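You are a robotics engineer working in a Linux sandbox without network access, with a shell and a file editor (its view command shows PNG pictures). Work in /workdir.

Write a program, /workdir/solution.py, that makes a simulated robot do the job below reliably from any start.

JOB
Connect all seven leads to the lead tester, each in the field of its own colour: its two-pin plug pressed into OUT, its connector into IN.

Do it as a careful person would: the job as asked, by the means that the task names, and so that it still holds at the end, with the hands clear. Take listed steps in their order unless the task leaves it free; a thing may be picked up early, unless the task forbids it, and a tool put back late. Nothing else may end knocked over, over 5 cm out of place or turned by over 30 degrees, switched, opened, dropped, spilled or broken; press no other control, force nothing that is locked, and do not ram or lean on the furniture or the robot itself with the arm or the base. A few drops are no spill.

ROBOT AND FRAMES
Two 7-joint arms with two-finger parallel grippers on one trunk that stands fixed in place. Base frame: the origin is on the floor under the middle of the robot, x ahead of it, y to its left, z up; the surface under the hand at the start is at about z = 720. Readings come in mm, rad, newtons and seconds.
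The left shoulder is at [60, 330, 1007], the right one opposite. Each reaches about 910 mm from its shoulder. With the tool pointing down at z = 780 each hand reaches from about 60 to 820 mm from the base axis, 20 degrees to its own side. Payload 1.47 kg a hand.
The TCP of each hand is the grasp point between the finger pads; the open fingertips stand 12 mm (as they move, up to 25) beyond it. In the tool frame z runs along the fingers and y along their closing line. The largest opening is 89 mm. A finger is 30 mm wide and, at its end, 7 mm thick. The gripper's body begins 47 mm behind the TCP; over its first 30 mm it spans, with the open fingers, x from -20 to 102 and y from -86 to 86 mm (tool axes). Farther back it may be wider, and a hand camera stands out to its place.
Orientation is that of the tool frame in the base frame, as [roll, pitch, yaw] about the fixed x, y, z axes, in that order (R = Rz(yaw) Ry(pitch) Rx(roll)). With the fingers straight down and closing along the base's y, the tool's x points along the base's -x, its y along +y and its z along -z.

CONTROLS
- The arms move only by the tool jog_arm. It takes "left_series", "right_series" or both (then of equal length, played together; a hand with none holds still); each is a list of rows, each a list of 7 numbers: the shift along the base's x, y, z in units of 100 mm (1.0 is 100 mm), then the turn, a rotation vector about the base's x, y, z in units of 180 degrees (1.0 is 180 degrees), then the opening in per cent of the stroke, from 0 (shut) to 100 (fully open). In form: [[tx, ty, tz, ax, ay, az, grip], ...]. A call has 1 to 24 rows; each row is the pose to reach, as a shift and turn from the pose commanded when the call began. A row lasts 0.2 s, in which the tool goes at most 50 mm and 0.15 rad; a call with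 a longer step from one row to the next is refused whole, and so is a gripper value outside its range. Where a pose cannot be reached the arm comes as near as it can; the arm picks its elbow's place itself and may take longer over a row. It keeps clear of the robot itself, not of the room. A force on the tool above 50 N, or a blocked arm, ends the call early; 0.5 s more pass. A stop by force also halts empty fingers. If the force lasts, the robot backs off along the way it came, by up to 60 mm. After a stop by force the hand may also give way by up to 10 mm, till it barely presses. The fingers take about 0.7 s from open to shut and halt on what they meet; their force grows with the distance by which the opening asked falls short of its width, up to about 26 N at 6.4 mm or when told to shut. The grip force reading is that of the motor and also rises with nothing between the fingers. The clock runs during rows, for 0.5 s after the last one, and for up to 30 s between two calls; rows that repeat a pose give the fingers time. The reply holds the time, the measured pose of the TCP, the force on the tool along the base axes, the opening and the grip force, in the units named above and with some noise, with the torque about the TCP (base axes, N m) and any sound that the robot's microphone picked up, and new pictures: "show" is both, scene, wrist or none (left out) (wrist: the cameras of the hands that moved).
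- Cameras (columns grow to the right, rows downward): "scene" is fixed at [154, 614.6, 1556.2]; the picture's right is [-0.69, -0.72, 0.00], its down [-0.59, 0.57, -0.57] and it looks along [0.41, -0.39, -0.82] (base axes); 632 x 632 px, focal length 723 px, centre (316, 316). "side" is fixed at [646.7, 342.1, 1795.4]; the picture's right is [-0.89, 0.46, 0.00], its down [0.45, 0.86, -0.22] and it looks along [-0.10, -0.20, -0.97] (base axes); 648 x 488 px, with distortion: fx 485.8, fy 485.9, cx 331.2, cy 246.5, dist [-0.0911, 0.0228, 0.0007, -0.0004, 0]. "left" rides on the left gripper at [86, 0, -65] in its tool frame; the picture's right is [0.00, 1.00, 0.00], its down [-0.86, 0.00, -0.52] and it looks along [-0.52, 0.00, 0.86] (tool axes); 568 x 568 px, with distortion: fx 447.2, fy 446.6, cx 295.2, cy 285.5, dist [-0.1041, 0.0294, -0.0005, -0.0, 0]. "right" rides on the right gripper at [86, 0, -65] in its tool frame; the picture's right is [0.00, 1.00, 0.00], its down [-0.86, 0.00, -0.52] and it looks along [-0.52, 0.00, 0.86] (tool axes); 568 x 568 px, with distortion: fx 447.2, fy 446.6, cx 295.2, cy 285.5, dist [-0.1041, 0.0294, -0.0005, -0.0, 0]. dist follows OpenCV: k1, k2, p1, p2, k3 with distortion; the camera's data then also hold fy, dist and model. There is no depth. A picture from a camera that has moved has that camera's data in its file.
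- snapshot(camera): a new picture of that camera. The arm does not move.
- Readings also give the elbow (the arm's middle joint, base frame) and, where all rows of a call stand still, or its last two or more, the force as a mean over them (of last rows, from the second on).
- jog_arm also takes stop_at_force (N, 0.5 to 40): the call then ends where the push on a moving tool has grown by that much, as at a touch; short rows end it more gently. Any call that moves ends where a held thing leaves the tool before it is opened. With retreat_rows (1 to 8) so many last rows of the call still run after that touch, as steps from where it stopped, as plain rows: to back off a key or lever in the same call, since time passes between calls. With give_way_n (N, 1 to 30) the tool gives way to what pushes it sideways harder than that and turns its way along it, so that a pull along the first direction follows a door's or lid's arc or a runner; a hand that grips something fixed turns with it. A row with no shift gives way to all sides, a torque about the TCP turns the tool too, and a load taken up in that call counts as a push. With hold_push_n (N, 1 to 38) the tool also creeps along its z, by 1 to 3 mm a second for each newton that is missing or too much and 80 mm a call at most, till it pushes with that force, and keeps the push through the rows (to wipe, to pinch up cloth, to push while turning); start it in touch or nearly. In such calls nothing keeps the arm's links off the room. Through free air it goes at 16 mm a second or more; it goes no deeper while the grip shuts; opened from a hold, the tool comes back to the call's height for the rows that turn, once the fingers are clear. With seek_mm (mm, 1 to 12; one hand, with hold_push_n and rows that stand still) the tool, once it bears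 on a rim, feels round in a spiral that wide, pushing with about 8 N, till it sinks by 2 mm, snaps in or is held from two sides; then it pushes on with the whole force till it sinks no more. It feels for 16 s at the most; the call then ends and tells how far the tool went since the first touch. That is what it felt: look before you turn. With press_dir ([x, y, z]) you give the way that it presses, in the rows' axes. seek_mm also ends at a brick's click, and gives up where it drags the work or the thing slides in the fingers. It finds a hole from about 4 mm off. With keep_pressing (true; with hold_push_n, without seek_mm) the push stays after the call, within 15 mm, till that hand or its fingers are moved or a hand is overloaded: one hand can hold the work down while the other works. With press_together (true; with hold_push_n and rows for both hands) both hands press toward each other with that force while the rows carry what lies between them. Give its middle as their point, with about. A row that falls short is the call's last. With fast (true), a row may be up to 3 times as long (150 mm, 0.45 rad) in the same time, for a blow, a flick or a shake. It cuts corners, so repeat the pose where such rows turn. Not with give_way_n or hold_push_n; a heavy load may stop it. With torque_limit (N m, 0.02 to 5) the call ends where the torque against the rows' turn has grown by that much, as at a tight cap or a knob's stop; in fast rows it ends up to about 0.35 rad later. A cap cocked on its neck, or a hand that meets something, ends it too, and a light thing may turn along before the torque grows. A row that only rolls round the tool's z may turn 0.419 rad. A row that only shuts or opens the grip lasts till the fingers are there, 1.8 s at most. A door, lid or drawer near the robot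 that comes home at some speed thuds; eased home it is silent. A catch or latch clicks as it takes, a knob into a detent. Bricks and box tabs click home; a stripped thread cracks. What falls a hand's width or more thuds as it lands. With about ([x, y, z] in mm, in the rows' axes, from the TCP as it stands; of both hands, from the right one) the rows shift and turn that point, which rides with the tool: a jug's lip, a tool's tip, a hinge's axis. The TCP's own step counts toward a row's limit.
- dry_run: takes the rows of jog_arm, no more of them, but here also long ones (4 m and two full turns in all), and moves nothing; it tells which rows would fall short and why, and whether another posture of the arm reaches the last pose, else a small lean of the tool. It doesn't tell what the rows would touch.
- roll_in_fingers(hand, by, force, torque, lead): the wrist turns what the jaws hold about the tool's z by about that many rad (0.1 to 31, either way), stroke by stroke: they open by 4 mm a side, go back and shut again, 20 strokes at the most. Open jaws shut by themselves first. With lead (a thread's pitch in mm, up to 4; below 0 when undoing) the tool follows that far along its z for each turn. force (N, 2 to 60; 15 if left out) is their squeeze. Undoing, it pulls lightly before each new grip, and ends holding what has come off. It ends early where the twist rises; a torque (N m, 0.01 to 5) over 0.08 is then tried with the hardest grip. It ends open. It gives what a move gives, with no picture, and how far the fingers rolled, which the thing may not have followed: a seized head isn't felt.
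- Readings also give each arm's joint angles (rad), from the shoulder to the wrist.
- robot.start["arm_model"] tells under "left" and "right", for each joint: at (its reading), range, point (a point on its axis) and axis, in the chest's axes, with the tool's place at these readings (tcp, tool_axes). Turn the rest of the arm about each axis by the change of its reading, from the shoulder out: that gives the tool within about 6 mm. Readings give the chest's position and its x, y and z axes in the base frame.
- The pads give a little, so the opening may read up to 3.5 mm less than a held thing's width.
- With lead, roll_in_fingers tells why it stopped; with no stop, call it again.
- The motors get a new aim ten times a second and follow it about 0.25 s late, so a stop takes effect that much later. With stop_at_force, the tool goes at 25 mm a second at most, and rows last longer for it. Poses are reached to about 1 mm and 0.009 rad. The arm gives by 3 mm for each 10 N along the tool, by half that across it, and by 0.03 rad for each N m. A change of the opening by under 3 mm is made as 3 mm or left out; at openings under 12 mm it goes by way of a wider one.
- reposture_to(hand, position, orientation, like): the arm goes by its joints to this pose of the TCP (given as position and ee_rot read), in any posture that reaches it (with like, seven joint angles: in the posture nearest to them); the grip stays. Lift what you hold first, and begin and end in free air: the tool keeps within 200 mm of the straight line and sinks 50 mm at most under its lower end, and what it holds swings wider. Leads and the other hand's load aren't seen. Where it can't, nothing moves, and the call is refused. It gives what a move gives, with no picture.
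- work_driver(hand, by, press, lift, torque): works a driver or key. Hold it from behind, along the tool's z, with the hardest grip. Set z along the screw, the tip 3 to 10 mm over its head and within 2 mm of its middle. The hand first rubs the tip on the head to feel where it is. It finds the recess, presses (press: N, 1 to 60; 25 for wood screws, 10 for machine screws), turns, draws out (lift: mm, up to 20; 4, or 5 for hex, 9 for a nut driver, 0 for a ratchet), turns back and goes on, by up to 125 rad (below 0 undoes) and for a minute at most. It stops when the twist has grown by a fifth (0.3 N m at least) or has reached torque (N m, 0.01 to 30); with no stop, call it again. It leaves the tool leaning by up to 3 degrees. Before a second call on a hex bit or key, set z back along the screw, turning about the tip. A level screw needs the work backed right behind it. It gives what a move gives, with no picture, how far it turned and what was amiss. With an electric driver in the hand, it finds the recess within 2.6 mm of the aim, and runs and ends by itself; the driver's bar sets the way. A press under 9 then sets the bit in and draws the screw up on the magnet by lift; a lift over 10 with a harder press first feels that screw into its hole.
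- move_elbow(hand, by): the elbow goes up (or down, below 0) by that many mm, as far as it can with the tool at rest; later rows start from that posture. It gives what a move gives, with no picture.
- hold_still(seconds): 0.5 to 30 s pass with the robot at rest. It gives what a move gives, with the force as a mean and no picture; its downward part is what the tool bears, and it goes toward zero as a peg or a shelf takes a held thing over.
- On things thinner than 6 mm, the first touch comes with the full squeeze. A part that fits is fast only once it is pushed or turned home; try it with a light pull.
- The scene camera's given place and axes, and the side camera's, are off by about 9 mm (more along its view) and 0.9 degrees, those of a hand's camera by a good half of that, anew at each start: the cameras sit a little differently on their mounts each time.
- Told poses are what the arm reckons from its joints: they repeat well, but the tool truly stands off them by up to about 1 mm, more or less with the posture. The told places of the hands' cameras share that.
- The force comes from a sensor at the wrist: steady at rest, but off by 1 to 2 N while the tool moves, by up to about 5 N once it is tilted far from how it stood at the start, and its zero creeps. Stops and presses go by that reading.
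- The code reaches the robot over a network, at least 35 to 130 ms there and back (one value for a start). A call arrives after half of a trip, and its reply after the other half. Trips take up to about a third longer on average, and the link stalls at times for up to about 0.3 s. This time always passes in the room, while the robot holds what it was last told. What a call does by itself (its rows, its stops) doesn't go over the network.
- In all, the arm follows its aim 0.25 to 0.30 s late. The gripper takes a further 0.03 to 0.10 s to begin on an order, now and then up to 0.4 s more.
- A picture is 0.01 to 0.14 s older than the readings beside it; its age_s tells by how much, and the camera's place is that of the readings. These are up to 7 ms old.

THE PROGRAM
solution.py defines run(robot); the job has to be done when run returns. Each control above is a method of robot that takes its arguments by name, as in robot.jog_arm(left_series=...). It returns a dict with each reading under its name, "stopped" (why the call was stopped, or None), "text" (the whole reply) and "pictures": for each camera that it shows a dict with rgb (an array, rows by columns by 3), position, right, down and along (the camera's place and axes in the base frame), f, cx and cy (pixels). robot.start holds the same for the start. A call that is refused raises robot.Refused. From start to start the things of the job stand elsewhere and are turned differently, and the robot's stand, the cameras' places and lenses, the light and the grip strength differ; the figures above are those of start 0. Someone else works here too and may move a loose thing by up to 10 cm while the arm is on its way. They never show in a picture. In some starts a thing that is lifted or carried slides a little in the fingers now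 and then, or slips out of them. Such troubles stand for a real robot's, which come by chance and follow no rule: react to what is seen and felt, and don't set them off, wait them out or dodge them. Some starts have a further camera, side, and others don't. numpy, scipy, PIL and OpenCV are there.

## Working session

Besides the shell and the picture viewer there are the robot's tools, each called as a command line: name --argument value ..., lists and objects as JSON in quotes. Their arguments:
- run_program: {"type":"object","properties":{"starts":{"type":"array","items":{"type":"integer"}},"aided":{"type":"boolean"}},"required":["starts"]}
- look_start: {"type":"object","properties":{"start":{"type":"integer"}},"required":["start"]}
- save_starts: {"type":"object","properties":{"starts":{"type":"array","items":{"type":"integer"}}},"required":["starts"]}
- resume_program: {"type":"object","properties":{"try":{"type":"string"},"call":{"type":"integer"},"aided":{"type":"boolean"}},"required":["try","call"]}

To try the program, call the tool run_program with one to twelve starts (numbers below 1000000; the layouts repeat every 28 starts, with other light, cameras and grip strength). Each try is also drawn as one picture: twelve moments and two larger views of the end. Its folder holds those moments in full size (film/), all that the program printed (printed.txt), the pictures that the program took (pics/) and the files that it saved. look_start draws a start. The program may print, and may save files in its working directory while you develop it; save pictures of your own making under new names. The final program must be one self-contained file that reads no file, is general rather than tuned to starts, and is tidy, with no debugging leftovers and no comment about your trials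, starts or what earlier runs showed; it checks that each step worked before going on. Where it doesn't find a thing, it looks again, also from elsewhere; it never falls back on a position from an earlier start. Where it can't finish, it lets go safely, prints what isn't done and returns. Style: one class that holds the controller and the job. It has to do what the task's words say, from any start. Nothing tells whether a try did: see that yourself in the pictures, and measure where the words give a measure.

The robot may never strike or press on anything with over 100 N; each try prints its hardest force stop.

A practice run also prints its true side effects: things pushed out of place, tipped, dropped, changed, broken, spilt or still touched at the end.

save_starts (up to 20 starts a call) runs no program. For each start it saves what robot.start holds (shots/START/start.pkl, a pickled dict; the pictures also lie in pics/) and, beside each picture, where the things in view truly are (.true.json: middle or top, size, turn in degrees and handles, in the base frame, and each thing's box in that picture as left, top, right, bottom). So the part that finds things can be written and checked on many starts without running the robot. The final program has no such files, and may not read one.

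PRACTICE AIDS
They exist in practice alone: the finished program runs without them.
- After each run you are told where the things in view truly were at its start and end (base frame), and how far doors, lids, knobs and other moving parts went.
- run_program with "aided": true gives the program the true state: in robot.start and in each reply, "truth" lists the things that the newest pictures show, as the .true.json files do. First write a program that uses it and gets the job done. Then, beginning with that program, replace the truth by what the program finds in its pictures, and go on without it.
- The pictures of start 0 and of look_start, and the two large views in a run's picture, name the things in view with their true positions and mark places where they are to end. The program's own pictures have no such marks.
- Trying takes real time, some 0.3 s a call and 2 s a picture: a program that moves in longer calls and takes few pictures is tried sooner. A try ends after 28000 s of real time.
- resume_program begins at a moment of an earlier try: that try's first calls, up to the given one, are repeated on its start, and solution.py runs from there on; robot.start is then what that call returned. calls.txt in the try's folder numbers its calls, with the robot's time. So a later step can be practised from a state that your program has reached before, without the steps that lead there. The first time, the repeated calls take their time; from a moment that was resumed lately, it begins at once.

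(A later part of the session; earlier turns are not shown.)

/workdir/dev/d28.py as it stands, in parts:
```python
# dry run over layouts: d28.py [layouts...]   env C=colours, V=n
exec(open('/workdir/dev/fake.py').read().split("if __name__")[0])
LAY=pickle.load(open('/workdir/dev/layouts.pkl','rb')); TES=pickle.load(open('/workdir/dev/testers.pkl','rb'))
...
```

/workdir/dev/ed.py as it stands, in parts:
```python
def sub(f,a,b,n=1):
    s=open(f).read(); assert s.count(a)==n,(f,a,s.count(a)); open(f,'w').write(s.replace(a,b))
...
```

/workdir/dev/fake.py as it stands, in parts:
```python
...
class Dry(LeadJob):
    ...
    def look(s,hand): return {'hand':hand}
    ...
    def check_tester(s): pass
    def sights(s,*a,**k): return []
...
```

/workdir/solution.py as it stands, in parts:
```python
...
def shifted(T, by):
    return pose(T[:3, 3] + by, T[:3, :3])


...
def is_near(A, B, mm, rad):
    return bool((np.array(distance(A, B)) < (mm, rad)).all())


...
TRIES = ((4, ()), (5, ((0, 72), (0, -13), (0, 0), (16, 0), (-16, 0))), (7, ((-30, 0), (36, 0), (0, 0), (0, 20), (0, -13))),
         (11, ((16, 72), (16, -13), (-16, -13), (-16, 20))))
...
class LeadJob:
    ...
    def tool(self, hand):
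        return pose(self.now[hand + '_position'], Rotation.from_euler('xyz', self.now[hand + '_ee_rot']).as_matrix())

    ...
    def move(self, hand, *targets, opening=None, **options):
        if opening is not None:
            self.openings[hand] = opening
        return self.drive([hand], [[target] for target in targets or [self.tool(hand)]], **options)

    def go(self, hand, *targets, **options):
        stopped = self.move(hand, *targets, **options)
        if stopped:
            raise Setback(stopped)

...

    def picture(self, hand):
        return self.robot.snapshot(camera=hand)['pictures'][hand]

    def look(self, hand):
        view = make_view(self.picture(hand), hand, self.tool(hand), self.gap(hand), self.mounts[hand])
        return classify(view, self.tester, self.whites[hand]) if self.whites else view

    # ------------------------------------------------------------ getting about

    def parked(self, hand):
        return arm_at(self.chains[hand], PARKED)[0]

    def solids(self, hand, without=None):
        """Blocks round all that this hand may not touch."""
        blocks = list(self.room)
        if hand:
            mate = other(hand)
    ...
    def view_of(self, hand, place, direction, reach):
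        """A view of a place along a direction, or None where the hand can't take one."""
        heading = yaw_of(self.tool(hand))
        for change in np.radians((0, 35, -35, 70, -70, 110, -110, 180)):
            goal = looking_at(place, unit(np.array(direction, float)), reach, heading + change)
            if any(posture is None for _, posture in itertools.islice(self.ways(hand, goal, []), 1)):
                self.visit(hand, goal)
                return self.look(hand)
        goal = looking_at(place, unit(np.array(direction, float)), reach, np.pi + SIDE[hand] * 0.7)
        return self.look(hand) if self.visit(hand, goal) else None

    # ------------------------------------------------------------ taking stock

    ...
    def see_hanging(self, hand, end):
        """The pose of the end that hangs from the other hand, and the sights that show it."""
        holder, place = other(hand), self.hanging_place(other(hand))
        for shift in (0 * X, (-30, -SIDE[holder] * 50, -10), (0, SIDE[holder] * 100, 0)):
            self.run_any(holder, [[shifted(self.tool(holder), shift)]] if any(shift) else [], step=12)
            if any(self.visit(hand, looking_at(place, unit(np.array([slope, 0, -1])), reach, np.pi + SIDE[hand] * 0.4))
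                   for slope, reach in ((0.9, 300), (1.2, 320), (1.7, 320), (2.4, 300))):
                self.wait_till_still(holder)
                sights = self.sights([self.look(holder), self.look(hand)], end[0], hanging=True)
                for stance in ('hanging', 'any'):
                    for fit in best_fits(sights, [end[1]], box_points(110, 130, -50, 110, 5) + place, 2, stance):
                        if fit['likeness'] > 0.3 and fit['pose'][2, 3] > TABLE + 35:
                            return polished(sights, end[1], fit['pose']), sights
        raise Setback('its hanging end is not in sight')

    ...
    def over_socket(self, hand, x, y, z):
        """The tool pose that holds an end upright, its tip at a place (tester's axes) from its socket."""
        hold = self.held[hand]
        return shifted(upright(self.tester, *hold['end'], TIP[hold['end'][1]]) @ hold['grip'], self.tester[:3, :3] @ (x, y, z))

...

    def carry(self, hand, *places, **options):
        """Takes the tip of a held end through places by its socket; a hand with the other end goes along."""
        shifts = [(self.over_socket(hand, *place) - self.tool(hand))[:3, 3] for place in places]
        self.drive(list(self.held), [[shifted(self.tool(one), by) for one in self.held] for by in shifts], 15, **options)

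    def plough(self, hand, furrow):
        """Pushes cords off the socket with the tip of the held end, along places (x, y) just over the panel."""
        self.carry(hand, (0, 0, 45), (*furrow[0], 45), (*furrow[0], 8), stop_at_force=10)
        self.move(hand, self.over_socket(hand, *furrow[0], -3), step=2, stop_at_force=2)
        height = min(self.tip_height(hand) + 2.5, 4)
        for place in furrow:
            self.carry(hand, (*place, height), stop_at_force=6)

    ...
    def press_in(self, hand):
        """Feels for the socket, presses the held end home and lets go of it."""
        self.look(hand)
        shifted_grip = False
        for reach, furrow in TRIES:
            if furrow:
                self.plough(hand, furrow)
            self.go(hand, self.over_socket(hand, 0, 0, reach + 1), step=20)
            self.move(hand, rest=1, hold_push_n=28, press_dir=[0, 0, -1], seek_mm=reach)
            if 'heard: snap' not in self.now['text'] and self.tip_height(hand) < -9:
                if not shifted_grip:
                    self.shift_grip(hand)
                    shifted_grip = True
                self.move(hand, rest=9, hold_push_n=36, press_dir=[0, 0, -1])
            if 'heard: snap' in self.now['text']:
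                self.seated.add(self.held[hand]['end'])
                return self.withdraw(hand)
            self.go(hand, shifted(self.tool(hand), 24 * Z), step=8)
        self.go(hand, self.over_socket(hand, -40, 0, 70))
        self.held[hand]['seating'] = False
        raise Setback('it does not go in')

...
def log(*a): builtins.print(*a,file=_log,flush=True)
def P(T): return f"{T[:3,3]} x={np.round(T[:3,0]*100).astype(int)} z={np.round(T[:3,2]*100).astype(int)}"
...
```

```bash
cd /workdir && cat src/e_see.py; cat dev/ed.py dev/mk.sh dev/full.py dev/trace.py
```

```text
# ---------------------------------------------------------------- seeing the leads
# Colours are taken relative to the bare table beside them: mean contrast() and the spread of its brightness.

TABLE_TINT = np.array([-0.45, -0.10, -0.01])
TINTS = {'grey': (-0.05, 0.10, 0.08, 0.20), 'green': (-0.45, -0.42, -0.08, 0.22), 'brown': (-0.55, 0.36, -0.22, 0.22),
         'blue': (-0.21, -0.25, 0.70, 0.22), 'white': (0.52, 0.08, 0.05, 0.16), 'red': (-0.37, 1.00, -0.46, 0.22),
         'black': (-0.85, 0.09, 0.08, 0.20), 'brass': (0.0, 0.24, -0.48, 0.35),
         'table': (0.0, 0.0, 0.0, 0.14), 'shadow': (-0.38, 0.0, 0.0, 0.22), 'sunlit': (0.35, 0.03, -0.07, 0.22),
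         'casing': (-0.35, -0.16, 0.30, 0.30)}
DAYLIGHT = np.array([0.0, -0.022, 0.06])
# What a lead's plastic may pass for in a sheen or in shade, and how much that counts for it: where a lead of that
# other colour may be, and where none can be.
KIN = {'black': {'grey': (0.4, 0.9)}, 'grey': {'white': (0.1, 0.5), 'black': (-0.2, 0.5)}, 'white': {'grey': (0.2, 0.9)},
       'brown': {'red': (0.1, 0.5), 'black': (-0.2, 0.0)}, 'red': {'brown': (0.2, 0.5)}, 'green': {}, 'blue': {}}


def panel_white(view, tester):
    """Samples of contrast() on the plain rim of the tester's top."""
    pixels = project(view['pose'], apply(tester, grid(-79, 28, -120, 120, 1)[::107, ::48]))
    return list(sample(contrast(view['rgb']), pixels)[open_sight(view, pixels)])


def cast_on_tester(view, tester):
    """For each pixel the depth at which it meets the tester (huge if it misses), and that point in its frame."""
    camera = (inverse(tester) @ view['pose']).astype(np.float32)
    rays = cv2.transform(RAYS, camera[:3, :3])
    rays[rays == 0] = 1e-9
    low, high = ((np.float32(corner) - camera[:3, 3]) / rays for corner in
                 ((TESTER_NEAR - 1, -TESTER_END - 1, -TESTER_HEIGHT), (TESTER_FAR + 1, TESTER_END + 1, 0)))
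    enter, leave = np.minimum(low, high).max(-1), np.maximum(low, high).min(-1)
    depth = np.where((enter < leave) & (enter > 0), enter, np.float32(9999))
    return depth, camera[:3, 3] + rays * depth[..., None]


def table_shade(colours, bare, white):
    """The colour that the table has, or would have, at each pixel."""
    small, bare = (cv2.resize(a, None, fx=0.125, fy=0.125, interpolation=cv2.INTER_AREA)
                   for a in (colours, bare.astype(np.float32)))
    shade = np.zeros_like(small) + (white + TABLE_TINT).astype(np.float32)
    for blur, spread in ((14, (0.5, 0.06, 0.1)), (7, (0.3, 0.04, 0.07)), (4, (0.18, 0.03, 0.05))):
        weight = (bare * np.exp(-0.5 * (((small - shade) / spread) ** 2).sum(-1))).astype(np.float32)[..., None]
        shade = ((cv2.GaussianBlur(small * weight, (0, 0), blur) + 0.01 * shade)
                 / (cv2.GaussianBlur(weight, (0, 0), blur)[..., None] + 0.01))
    return cv2.resize(shade, (SIZE, SIZE))


def unlikeness(tint, name):
    """Squared distance of each pixel's tint from a material's, in units of its spread."""
    *mean, spread = TINTS[name]
    hue = np.array([0, mean[1], mean[2]])
    cover = (np.diag([spread, 0.025, 0.03]) ** 2 + np.diag([0, 1, 1]) * (0.08 ** 2 * hue @ hue)
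             + 0.05 * np.outer(hue, hue) + np.outer(DAYLIGHT, DAYLIGHT))
    whiten = np.linalg.cholesky(np.linalg.inv(cover)).T
    return cv2.transform(cv2.transform(tint, np.c_[whiten, -whiten @ mean]) ** 2, np.ones((1, 3)))


def classify(view, tester, white):
    """Adds to a view each pixel's material, how sure that is, and where the tester shows."""
    smooth = cv2.GaussianBlur(view['rgb'].astype(np.float32), (0, 0), 0.9)
    colours = contrast(smooth)
    view['depth'], view['hit'] = cast_on_tester(view, tester)
    tint = colours - table_shade(colours, (view['blind'] == 0) & (view['depth'] > 9000), white)
    apart = {name: unlikeness(tint, name) for name in TINTS}
    apart['white'] -= np.clip((smooth[..., 1] - 205) / 3, 0, 8) * (tint[..., 0] > 0.15)
    table = np.stack([*apart.values(), np.full((SIZE, SIZE), 14, np.float32)])
    best, second = np.partition(table, 1, axis=0)[:2]
    view['evidence'] = {name: np.clip((np.where(apart[name] == best, second, best) - apart[name]) * 20, -100, 100)
                        .astype(np.int8) for name in (*FIELDS, 'brass')}
    view['bare'] = ((np.minimum(np.minimum(apart['table'], apart['shadow']), apart['sunlit']) == best)
                    & (colours[..., 1] < white[1]))
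    return view


def sight(view, colour, known=(), absent=()):
    """Two maps from -1 to 1 (0: can't tell): does a pixel show this lead's plastic, and does it show brass?

    Known parts, given as (kind, pose), are blanked out; absent are the colours of leads that cannot be there."""
    plastic, brass = (view['evidence'][name].astype(np.float32) / 100 for name in (colour, 'brass'))
    brass = np.maximum(brass, np.minimum(plastic, -0.01))
    for name, worth in KIN[colour].items():
        plastic = np.where(view['evidence'][name] > -20, np.maximum(plastic, worth[name in absent]), plastic)
    alike = np.abs(view['hit'][..., 1] - socket_place(colour, 'plug')[1]) < 24
    if colour in ('white', 'grey'):
        alike = cv2.dilate((panel_picture(view['hit']).min(-1) > 140).astype(np.uint8), np.ones((5, 5), np.uint8)) > 0
    alike &= (view['depth'] < 9000) & (view['hit'][..., 2] > -4)
    maps = np.stack([np.where(alike, np.minimum(plastic, 0.1), plastic), brass], -1)
    for kind, part in known:
        maps[cv2.dilate(covered(view, *part_blocks(kind, part)), np.ones((5, 5), np.uint8)) > 0] = -0.3
    maps[view['blind'] > 0] = 0
    return {'view': view, 'maps': maps, 'matrix': LENS @ inverse(view['pose'])[:3], 'eye': view['pose'][:3, 3]}


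def sights_of(sights, place):
    """The sights that show a place, less the pixels in which the tester stands before it."""
    out = []
    for s in sights:
        u, v, depth = s['matrix'] @ np.append(place, 1)
        if depth > 40 and -15 < min(u, v) / depth and max(u, v) / depth < SIZE + 15:
            out.append(dict(s, maps=s['maps'] * (s['view']['depth'] > depth - 25)[..., None], scale=FOCUS / depth))
    return out


def softened(sights, blur):
    return [dict(s, maps=cv2.GaussianBlur(s['maps'], (0, 0), blur * s['scale'])) for s in sights]


def look_up(maps, homogeneous):
    depth = np.maximum(homogeneous[..., 2, :], 1.0)
    return cv2.remap(maps, homogeneous[..., 0, :] / depth, homogeneous[..., 1, :] / depth, cv2.INTER_LINEAR)


def pose_scores(sights, skin, poses):
    """The evidence (mm2) within the part's outline, summed over the sights, for each of many poses."""
    points, areas, brass = skin
    corners = np.vstack([points.T, np.ones(len(points))]).astype(np.float32)
    facets = np.vstack([areas.T, -(points * areas).sum(1)]).astype(np.float32)
    total = np.zeros(len(poses))
    for s in sights:
        eye = np.einsum('nji,nj->ni', poses[:, :3, :3], s['eye'] - poses[:, :3, 3])
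        shown = np.maximum(np.c_[eye, np.ones(len(eye))].astype(np.float32) @ facets, 0)
        values = look_up(s['maps'], ((s['matrix'] @ poses).astype(np.float32).reshape(-1, 4) @ corners)
                         .reshape(len(poses), 3, -1))
        total += (shown * np.where(brass, 1.5 * values[..., 1], values[..., 0])).sum(1) / np.linalg.norm(eye, axis=1)
    bottom = (poses[:, 2].astype(np.float32) @ corners).min(1)
    return total - 8.0 * len(sights) * np.maximum(TABLE - 1 - bottom, 0) ** 2


def many_moves(sixes):
    out = np.tile(np.eye(4), (len(sixes), 1, 1))
    out[:, :3, :3], out[:, :3, 3] = Rotation.from_rotvec(sixes[:, 3:]).as_matrix(), sixes[:, :3]
    return out


def climb(sights, skin, part, spread, rounds, count, stiffness=0.0):
    """Score and pose of the best fit near a pose, by a random search that narrows; spread is in the part's frame."""
    random = np.random.default_rng(0)
    mean, shape = np.zeros(6), np.eye(6)
    for _ in range(rounds):
        half = random.standard_normal((count // 2, 6)) @ np.linalg.cholesky(shape).T
        tries = mean + np.vstack([half, -half])
        scores = pose_scores(sights, skin, part @ many_moves(tries * spread)) - stiffness * (tries ** 2).sum(1)
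        best = tries[np.argsort(-scores)[:count // 6]]
        shape = 0.3 * shape + 0.7 * (best - mean).T @ (best - mean) / len(best) + 1e-6 * np.eye(6)
        mean = best.mean(0)
    part = part @ small_move(mean * spread)
    return pose_scores(sights, skin, part[None])[0], part


def outline(view, kind, part):
    """Masks of a part's plastic and brass in a view, and each pixel's distance from them."""
    blocks = list(zip(part_blocks(kind, part), PIECES[kind]))
    body, pins = (covered(view, *(points for points, piece in blocks if piece[3] == made_of)) > 0
                  for made_of in ('plastic', 'brass'))
    return body, pins, cv2.distanceTransform((~(body | pins)).astype(np.uint8), cv2.DIST_L2, 3)


def likeness(sights, kind, part):
    """How well a pose explains the pictures: up to 1, high where the outline is filled and stands free."""
    sums, counts = np.zeros(3), np.zeros(3)
    for s in sights:
        body, pins, away = outline(s['view'], kind, part)
        ring = (away > 1.5 * s['scale']) & (away < 5 * s['scale'])
        for k, values in enumerate((s['maps'][body, 0], -s['maps'][ring, 0], s['maps'][pins & ~body, 1])):
            sums[k] += values.sum()
            counts[k] += np.count_nonzero(values)
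    fill, free, pins = sums / (counts + 30)
    return min(fill, fill / 2 + free - 0.5) + (0.4 * min(pins - 0.3, 0) if kind == 'plug' else 0)


def adapted(s, kind, part):
    """A sight in which the plastic near a part is told from the rest by the colours inside and around its outline."""
    (body, _, away), free = outline(s['view'], kind, part), s['view']['blind'] == 0
    inside = (cv2.distanceTransform(body.astype(np.uint8), cv2.DIST_L2, 3) > 1.5 * s['scale']) & free
    zone = (away < 9 * s['scale']) & free
    ring = zone & (away > 2.5 * s['scale'])
    if min(inside.sum(), ring.sum()) < 40:
        return s
    colours = cv2.transform(cv2.GaussianBlur(s['view']['rgb'].astype(np.float32), (0, 0), 0.8),
                            np.array([(1, 1, 1), (9, -9, 0), (-4, -4, 8)]) / 36)
    near, far = (cKDTree(known[::max(len(known) // 400, 1)]).query(colours[zone], k=[20])[0][:, 0] + 0.4
                 for known in (colours[inside], colours[ring]))
    maps = s['maps'].copy()
    maps[zone, 0] = np.clip(2 * (far - near) / (far + near), -1, 1)
    return dict(s, maps=maps)


def polished(sights, kind, part):
    """A part's pose, fitted more finely by the colours that it has just here."""
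    for _ in range(2):
        own = [adapted(s, kind, part) for s in sights_of(sights, part[:3, 3])]
        _, part = climb(softened(own, 0.6), SKINS[kind][1], part, np.array((1, 1, 1, 0.15, 0.06, 0.06)), 9, 72)
    return part


def lumps(sights, places, count):
    """Those of the places at which the sights show a lump of the lead's colour."""
    votes, seen = np.zeros(len(places)), np.zeros(len(places))
    corners = np.pad(np.vstack([places.T, np.ones(len(places))]), ((0, 0), (0, -len(places) % 1000)), mode='edge')
    for s in sights:
        known = (s['maps'][..., 0] != 0).astype(np.float32)
        scale = FOCUS / max(1.2 * (s['eye'][2] - TABLE), 180)
        inner, outer = (cv2.GaussianBlur(s['maps'][..., 0] + known, (0, 0), 5.5 * scale),
                        cv2.blur(s['maps'][..., 0] + known, (int(90 * scale),) * 2))
        at = (s['matrix'] @ corners).astype(np.float32)
        lump, known, depth = look_up(np.stack([inner - outer, known, s['view']['depth']], -1),
                                     at.reshape(3, -1, 1000).swapaxes(0, 1)).reshape(-1, 3)[:len(places)].T
        known = known * (depth > at[2, :len(places)] - 5)
        votes += lump * known
        seen += known
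    votes, found = votes / (seen + 0.7), []
    while len(found) < count and votes.max() > 0.15:
        found.append(places[np.argmax(votes)])
        votes[np.linalg.norm(places - found[-1], axis=1) < 24] = 0
    return found


def fit_part(sights, kind, place, stance):
    """The best pose of a part near a place: 'lying' flat on the table, 'hanging' by its cord, or turned in 'any' way."""
    sights, lying = sights_of(sights, place), stance == 'lying'
    freedom = np.array([1, 1, 0, 0, 0, 1]) if lying else np.ones(6)
    sixes = np.c_[np.random.default_rng(0).normal(0, 3, (1200, 3)), Rotation.random(1200, random_state=0).as_rotvec()]
    if lying:
        place, sixes[:, 5] = np.append(place[:2], TABLE + LYING[kind]), np.linspace(0, 2 * np.pi, len(sixes))
    seeds = pose(place) @ many_moves(sixes[::4 if lying else 1] * freedom) @ pose(X * 4)
    if stance == 'hanging':
        seeds = pose(place, turn(Y * np.pi / 2)) @ many_moves(sixes * (2.5, 1.5, 1.5, 1, 0.3, 0.3))
    soft = softened(sights, 2.0)
    seeds = list(seeds[np.argsort(-pose_scores(soft, SKINS[kind][0], seeds))[:3 if lying else 9]])
    seeds += [] if stance == 'hanging' else [part @ pose(-8 * X, turn(Z * np.pi)) for part in seeds[:2]]
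    fits = [climb(soft, SKINS[kind][0], part, freedom * (3, 3, 3, 0.4, 0.2, 0.2), 5, 60) for part in seeds]
    seeds = [part for _, part in sorted(fits, key=lambda fit: -fit[0])[:2 if lying else 3]]
    seeds += [] if lying else [rolled(seeds[0], degrees) for degrees in (45, 90, 135)]
    sharp = softened(sights, 0.8)
    score, part = max((climb(sharp, SKINS[kind][1], part, freedom * (1, 1, 1, 0.15, 0.06, 0.06), 5 if lying else 9, 72)
                       for part in seeds), key=lambda fit: fit[0])
    return {'pose': part, 'score': score, 'likeness': likeness(sights, kind, part)}


def fit_anyhow(sights, kind, place):
    """The best pose of a part near a place; it is taken to lie flat unless another pose fits clearly better."""
    flat, free = (fit_part(sights, kind, place, stance) for stance in ('lying', 'any'))
    return flat if flat['score'] > 0.95 * free['score'] else free


def best_fits(sights, kinds, room, count, stance=None):
    """Fits of some kinds of end to the lumps that the sights show among some places, the likeliest first."""
    fits = [dict(fit_part(sights, kind, lump, stance) if stance else fit_anyhow(sights, kind, lump), kind=kind)
            for lump in lumps(sights, room[room[:, 2] > TABLE + 4], count) for kind in kinds]
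    return sorted((fit for fit in fits if fit['likeness'] > 0.15), key=lambda fit: -fit['likeness'])


def differ(first, second):
    """Has anything moved between two pictures of a camera at rest?"""
    change = cv2.GaussianBlur(np.log((first + 20.0) / (second + 20.0)), (0, 0), 2)
    return (np.abs(change - change.mean((0, 1))).max(-1) > 0.2).sum() > 25
def sub(f,a,b,n=1):
    s=open(f).read(); assert s.count(a)==n,(f,a,s.count(a)); open(f,'w').write(s.replace(a,b))
J='/workdir/src/h_job.py'; C='/workdir/src/c_arm.py'; G='/workdir/src/g_grips.py'; S='/workdir/src/e_see.py'; R='/workdir/src/f_room.py'; T='/workdir/src/b_tester.py'
cat src/[a-m]*.py dev/xdev.py $1 > solution.py
CAP=800
class Cap(Exception): pass
_con=LeadJob.connect
def connect(s,colour):
    todo=s.free_ends(colour); _con(s,colour)
    if todo: scene(s)
LeadJob.connect=connect
_adv=LeadJob.advance
def advance(s,colour):
    if s.robot.n>CAP: raise Cap()
    return _adv(s,colour)
LeadJob.advance=advance
def run(robot):
    j=LeadJob(Spy(robot))
    try:
        for c in FIELDS: j.connect(c)
        j.attempt(j.inspect)
        for h in HANDS: j.attempt(j.park,h)
    except Cap: scene(j); log('CAP')
    except Exception: log(traceback.format_exc())
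    keep(j); log('END',j.undone())
traced(LeadJob,'locate','aim','press_in','advance','take_stock','inspect','see_hanging','present','gather','put_down','pull_out','let_go','plough','shift_grip','grip','catch','close_in','look_closely','check_tester')
```

```bash
cd /workdir && sed -n 283,303p src/h_job.py; cat dev/xdev.py; grep -n "check_tester" -r dev src | cut -c1-200; cat dev/sum.py
```

```text
    def locate(self, colour):
        """Looks for a lead's free ends: where it was last, then all over the table."""
        guess, axes = self.guesses.get(colour, apply(self.tester, -180 * X)), self.tester[:3, :3]
        hand, ends = self.handy(guess), self.free_ends(colour)
        for everywhere in (False, True):
            if everywhere:
                views, room = self.survey(), box_points(370, 600, 8, 120, 7) + (610, 80, TABLE)
            else:
                views = [self.view_of(hand, guess + axes @ (0, side * 70, 0), axes @ (0.2, -side * 0.1, -1), 400)
                         for side in (-SIDE[hand], SIDE[hand])]
                room = box_points(260, 320, 8, 90, 6) + np.append(guess[:2], TABLE)
            visited = []
            for fit in best_fits(self.sights(views, colour), [kind for _, kind in ends], room, 4):
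                place = fit['pose'][:3, 3]
                if not all(end in self.loose for end in ends) and all(np.linalg.norm(place - seen) > 60 for seen in visited):
                    self.look_closely(colour, place)
                    visited.append(place)
            if any(end in self.loose for end in ends):
                return


import time,pickle,builtins,traceback,os
_log=open('log.txt','w')
np.set_printoptions(precision=1,suppress=True,linewidth=250)
def log(*a): builtins.print(*a,file=_log,flush=True)
def P(T): return f"{T[:3,3]} x={np.round(T[:3,0]*100).astype(int)} z={np.round(T[:3,2]*100).astype(int)}"
def brief(a):
    try: return brief0(a)
    except Exception: return '?'
def brief0(a):
    if isinstance(a,np.ndarray) and a.shape==(4,4): return '<'+P(a)+'>'
    if isinstance(a,dict):
        if 'maps' in a: return 's'
        if 'likeness' in a: return f"fit(like={a['likeness']:.2f} score={a['score']:.0f} {P(a['pose'])})"
        return 'view' if 'rgb' in a else a['hand']+str(a.get('end','')) if 'pick' not in a else 'plan('+a['hand']+' '+a['end'][1]+('' if a['seating'] else '~')+' pick '+P(a['pick'])+' grip '+P(a['grip'])+f" w={a['width']} cost={a['cost']:.1f}"+(' place '+str(a['place']) if 'place' in a else '')+')'
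    if isinstance(a,(list,tuple)):
        if len(a) and isinstance(a[0],dict) and 'rgb' in a[0]: return f'{len(a)}views'
        if len(a) and isinstance(a[0],tuple) and len(a[0])==3 and isinstance(a[0][0],list): return 'legs'
        return '('+','.join(map(brief,a))+')'
    if isinstance(a,float): return f'{a:.2f}'
    if isinstance(a,np.ndarray) and a.size>20: return 'array'
    return str(a)
class Spy:
    def __init__(s,robot,n=0): s.r=robot; s.n=n; s.start=robot.start; s.Refused=robot.Refused; s.truth={}; s.t0=time.time()
    def __getattr__(s,name):
        def call(**kw):
            t=time.time(); s.n+=1
            try: r=getattr(s.r,name)(**kw)
            except s.r.Refused as e: log(f'#{s.n} {name} REFUSED {e}'); raise
            if r.get('truth'): s.truth={x['name']:x for x in r['truth']}
            h=kw.get('hand') or ('left' if 'left_series' in kw else 'right' if 'right_series' in kw else None)
            if name=='hold_still' and kw['seconds']>2: log(f"    #{s.n} hold t={r['time_s']:.0f} real={time.time()-t:.1f}")
            if h and name!='dry_run':
                extra=[l for l in r['text'].split('\n') if not l.startswith(('left','right','chest','time_s'))]
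                log(f"    #{s.n} {name[:3]} {h[0]} n={len(kw.get(h+'_series',[]))} t={r['time_s']:.0f} real={time.time()-t:.1f}/{time.time()-s.t0:.0f} p={r[h+'_position']} F={r[h+'_ft_force']} gap={r[h+'_finger_gap']} q={r[h+'_joint angles']}",*extra)
            return r
        return call
def traced(cls,*names):
    for name in names:
        def wrap(f,name=name):
            def g(s,*a,**k):
                log(f'>{name}',*map(brief,a)); t=time.time()
                try: r=f(s,*a,**k)
                except Setback as e: log(f'<{name} SETBACK {e}'); raise
                if r is not None: log(f'<{name}',brief(r),f'[{time.time()-t:.1f}s]')
                return r
            return g
        if hasattr(cls,name): setattr(cls,name,wrap(getattr(cls,name)))
_look=LeadJob.look
def look(s,hand):
    v=_look(s,hand); n=s.robot.n
    pickle.dump({**{k:v[k] for k in ('rgb','outside','told','pose','hand','tool','gap')},'truth':list(s.robot.truth.values()),'tester':s.tester,'white':s.whites.get(hand)},open(f'v{n:03d}_{hand[0]}.pkl','wb'))
    c=getattr(s,'_colour',None)
    log(f'    #{n} look {hand}',*[f"{k}:{t['centre']} yaw {t['yaw']} tilt {t.get('tilt')}" for k in ('plug','connector') for t in [s.robot.truth.get(f'{c} lead {k}')] if t],*[f"inhand {h[0]} {np.round(apply(inverse(s.held_part(h)),t['centre']))}" for h,o in s.held.items() for t in [s.robot.truth.get('%s lead %s'%o['end'])] if t])
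    return v
LeadJob.look=look
SKIP=('robot','now','chains','recent')
def keep(s): pickle.dump({k:v for k,v in vars(s).items() if k not in SKIP},open(f'state{s.robot.n:03d}.pkl','wb')); log(f'STATE {s.robot.n}')
_put=LeadJob.advance
def advance(s,colour):
    s._colour=colour; keep(s); return _put(s,colour)
LeadJob.advance=advance
_bf=best_fits
def best_fits(*a):
    r=_bf(*a); log('      fits',len(a[0]),a[4:],*[f['kind'][0]+brief(f) for f in r[:2]]); return r
_pol=polished
def polished(*a):
    r=_pol(*a); log('      polished',len(a[0]),P(r)); return r
exec(open('/workdir/dev/trace.py').read())
def resumed(robot,d,n):
    j=LeadJob(Spy(robot,n)); vars(j).update(pickle.load(open(f'/workdir/runs/{d}/state{n:03d}.pkl','rb')))
    j.recent={}; j.chains={h:arm_chain(pickle.load(open(f"/workdir/shots/{int(d.split('start')[1])%28}/start.pkl",'rb')) if 'arm_model' not in robot.start else robot.start,h) for h in HANDS}
    return j
def stock(j):
    log('tester',P(j.tester),{h:brief(m) for h,m in j.mounts.items()})
    for e,p in j.loose.items(): log(e,P(p))
def print(*a): log('PRINT',*a)
def scene(j,cam='scene'):
    r=j.robot.snapshot(camera=cam)['pictures'][cam]['rgb']; pickle.dump({'rgb':cv2.resize(r,(640,640))},open(f'v{j.robot.n:03d}_s.pkl','wb'))
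dev/trace.py:1:traced(LeadJob,'locate','aim','press_in','advance','take_stock','inspect','see_hanging','present','gather','put_down','pull_out','let_go','plough','shift_grip','grip','catch','close_in'
dev/fake.py:39:    def check_tester(s): pass
src/h_job.py:691:        self.check_tester()
src/h_job.py:703:    def check_tester(self):
import sys,glob,re,os
for d in sorted(glob.glob(f'/workdir/runs/{sys.argv[1]}_start*'),key=lambda d:int(d.split('start')[1])):
    if not os.path.exists(d+'/log.txt'): print(d,'no log'); continue
    L=open(d+'/log.txt').read().split('\n'); out=[]; n=0; last=''; cur=''
    for l in L:
        m=re.match(r'\s+#(\d+) ',l)
        if m: n=int(m[1])
        m=re.search(r't=(\d+) real=\S+/(\d+)',l)
        if m: last=f'sim {m[1]} real {m[2]}'
        if l.startswith('>advance') and cur!=l: cur=l; out.append(f' | {l.split()[1]}@{n}')
        if l.startswith('>aim'): m=re.search(r'plan\((\w)\w+ (\w)\w+(~?)',l); out.append(' '+m[1].upper()+m[2]+m[3]+('t' if re.search('w=1[45]',l) else ''))
        if l.startswith('>catch'): out.append(' ^')
        if l.startswith('>present'): out.append('p')
        if l.startswith('>locate'): out.append(' loc')
        if l.startswith('>put_down'): out.append(' down'+l.split()[1][0].upper())
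        if l.startswith('>pull_out'): out.append(' PULL')
        if l.startswith('>plough'): out.append(' plough')
        if l.startswith('>shift_grip'): out.append(' shift')
        if l.startswith('>let_go') and len(out) and out[-1].endswith(']'): out.append(' AFRESH')
        if l.startswith('PRINT') and 'setback:' in l: out.append(f' [{n}:'+l.split('setback: ')[1].replace('stopped in row','row')[:60]+']')
        if 'first touch' in l and 'heard: snap' not in l: out.append(f' <nosnap {n}>')
        if 'heard: snap' in l: out.append('+')
        elif 'heard:' in l: out.append(f" <{n} {l.split('heard: ')[1][:12]}>")
        if l.startswith('>inspect'): out.append(' INSPECT')
        if l.startswith('Traceback'): out.append(' CRASH')
        if l.startswith('END'): out.append(' '+l)
    s=''.join(out); s=re.sub(r'( \[\d+:the hands cannot get at it\]){2,}',r'\1*',s)
    print(os.path.basename(d),last,n,'calls',s[:int(os.environ.get('W',1500))],'\n')
```

```bash
cd /workdir && cat > /tmp/e.py <<'EOF'
exec(open('/workdir/dev/ed.py').read())
s=open(J).read()
a=s.index('    def check_tester(self):'); b=s.index('    def carry(self')
open(J,'w').write(s[:a]+s[b:])
sub(J,"        self.check_tester()\n","")
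sub(J,'''    # ------------------------------------------------------------ getting about
''','''    def watch(self, *hands):
        """Views from some hands. Where they show that the tester has been moved, its new pose is noted."""
        views = [self.look(hand) for hand in hands]
        self.tester = followed(views, self.tester)
        return views

    # ------------------------------------------------------------ getting about
''')
sub(J,"self.sights([self.look(holder), self.look(hand)], end[0], hanging=True)","self.sights(self.watch(holder, hand), end[0], hanging=True)")
sub(J,'''        self.look(hand)
        shifted_grip = False
        for reach, furrow in TRIES:
            if furrow:
''','''        shifted_grip = False
        for reach, furrow in TRIES:
            self.line_up(hand)
            if furrow:
''')
sub(J,'''    def plough(self, hand, furrow):
''','''    def line_up(self, hand):
        """Looks at the tester from over a socket; if it has been moved, the held end goes after it."""
        before = self.tester
        self.watch(hand)
        if not is_near(before, self.tester, 6, 0.04):
            self.move(hand, shifted(self.tool(hand), 55 * Z), step=15)
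            self.carry(hand, (0, 0, 60), stop_at_force=10)
            self.go(hand, self.over_socket(hand, 0, 0, 60), self.over_socket(hand, 0, 0, 7), step=15, stop_at_force=10)

    def plough(self, hand, furrow):
''')
sub('/workdir/dev/trace.py',",'check_tester')",",'line_up','come_abreast')")
sub('/workdir/dev/fake.py',"def check_tester(s): pass","def watch(s,*h): return [s.look(x) for x in h]")
open('/workdir/dev/trace.py','a').write('''
_fol=followed
def followed(views,tester):
    r=_fol(views,tester)
    if r is not tester: log('TESTER MOVED',P(tester),'->',P(r))
    return r
''')
sub('/workdir/dev/sum.py',"        if l.startswith('>inspect')","        if l.startswith('TESTER MOVED'): out.append(f' TESTER@{n}')\n        if l.startswith('>inspect')")
EOF
python /tmp/e.py && sh dev/mk.sh dev/full.py && python -c "import ast;ast.parse(open('solution.py').read())" && sed -n 20,70p dev/fake.py
```

```text
            T=arm_at(s.ch[h],s.q[h])[0]
            for r in k.get(h+'_series',[]):
                r=np.array(r); g=pose(T[:3,3]+r[:3]*100,turn(r[3:6]*np.pi)@T[:3,:3])
                s.q[h],at,_=follow(s.ch[h],s.q[h],g); s.gap[h]=r[6]*OPEN/100 if r[6] else s.width[h]
                if not is_near(at,g,3,0.03): s.trouble.append((s.n,h,g[:3,3].round(),s.q[h].round(2).tolist())); break
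        return s.state('heard: snap')
    def reposture_to(s,hand,position,orientation,like):
        s.n+=1; s.q[hand]=np.array(like); return s.state()
    def move_elbow(s,hand,by):
        q=posture_near(s.ch[hand],SWIVELS[0],arm_at(s.ch[hand],s.q[hand])[0])
        if q is not None: s.q[hand]=q
        return s.state()
    def hold_still(s,seconds): return s.state()
class Dry(LeadJob):
    kinked=set(); rng=np.random.default_rng(int(os.environ.get('S',0)))
    def look(s,hand): return {'hand':hand}
    def aim(s,plan):
        s.visit(plan['hand'],way_in(plan['pick'],70),plan['legs']); s.loose.pop(plan['end']); return plan['pick']
    def grip(s,hold): s.kinked=s.kinked|{hold['end']}; s.robot.width[hold['hand']]=hold['width']; LeadJob.grip(s,hold); s.txt+=f" {hold['hand'][0].upper()}{hold['end'][1][0]}{'' if hold['seating'] else '~'}"
    def watch(s,*h): return [s.look(x) for x in h]
    def sights(s,*a,**k): return []
    def wait_till_still(s,hand): pass
    def look_closely(s,colour,place): s.loose[s.last[0]]=s.last[1]
    def set_down(s,hand):
        h=s.held[hand]; p=s.tool(hand)@inverse(h['grip']); s.last=(h['end'],flat_pose(p[0,3],p[1,3],TABLE+LYING[h['end'][1]],yaw_of(p))); s.txt+=f" lay{p[:2,3].round().astype(int)}{np.degrees(yaw_of(p)):.0f}"; LeadJob.set_down(s,hand)
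    def glide(s,hand,t):
        LeadJob.glide(s,hand,t); s.txt+=(f' g{hand[0]}{len(t)}')*bool(t)*bool(os.environ.get('F'))
    def present(s,*a): s.txt+=' p'; return LeadJob.present(s,*a)
    def catch(s,hand):
        r=s.rng; k=np.radians(r.uniform(*eval(os.environ.get('K','(25,58)'))) if mate_of(s.held[other(hand)]['end']) in s.kinked or os.environ.get('K') else r.uniform(0,10)); a=r.uniform(0,7)
        s.kink=turn(np.array([np.cos(a),np.sin(a),0])*k); s.off=r.normal(0,1,3)*(20,30,15); s.offset=r.uniform(-1.57,1.57) if k>0.2 else s.offset; s.txt+=f' ^{np.degrees(k):.0f}'*bool(k>0.2); LeadJob.catch(s,hand)
    def locate(s,colour):
        s.txt+=' loc'
        for k,(e,g) in enumerate(zip(s.free_ends(colour),(0,150))):
            p=s.guesses.get(colour,np.array([400,0,0])); s.loose[e]=flat_pose(p[0],p[1]-np.sign(p[1])*-g,TABLE+LYING[e[1]],np.pi-2*k)
    def put_down(s,hand): s.txt+=' down'+hand[0].upper(); LeadJob.put_down(s,hand)
    def pull_out(s,end): s.txt+=' pull'; LeadJob.pull_out(s,end)
    def attempt(s,step,*a):
        WHY.clear()
        try: step(*a)
        except Setback as e:
            s.txt+=f' [{e}]'+''.join('\n     '+w[:190] for w in [w for w in WHY if w!='ok'][:V])+'\n'*bool(V); return False
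        return True
V=int(os.environ.get('V',0))
def polished(s,k,p): return p
def best_fits(*a):
    s=JOB; A=[h for h in s.held][0]; T=s.tool(A); p=T@inverse(s.held[A]['grip']); d=unit(-p[:3,0]*(1,1,0))
    W=turn(Z*np.arctan2(d[1],d[0]))
    return [{'likeness':1,'pose':pose(T[:3,3]+W@((60,0,-310)+s.off+s.rng.normal(0,5,3)),W@turn(Z*(s.offset+s.rng.normal(0,0.13)))@s.kink@np.c_[-Z,Y,X])}]
def dry(d,n):
    st=pickle.load(open(f"/workdir/shots/{int(d.split('start')[1])%28}/start.pkl",'rb'))
```

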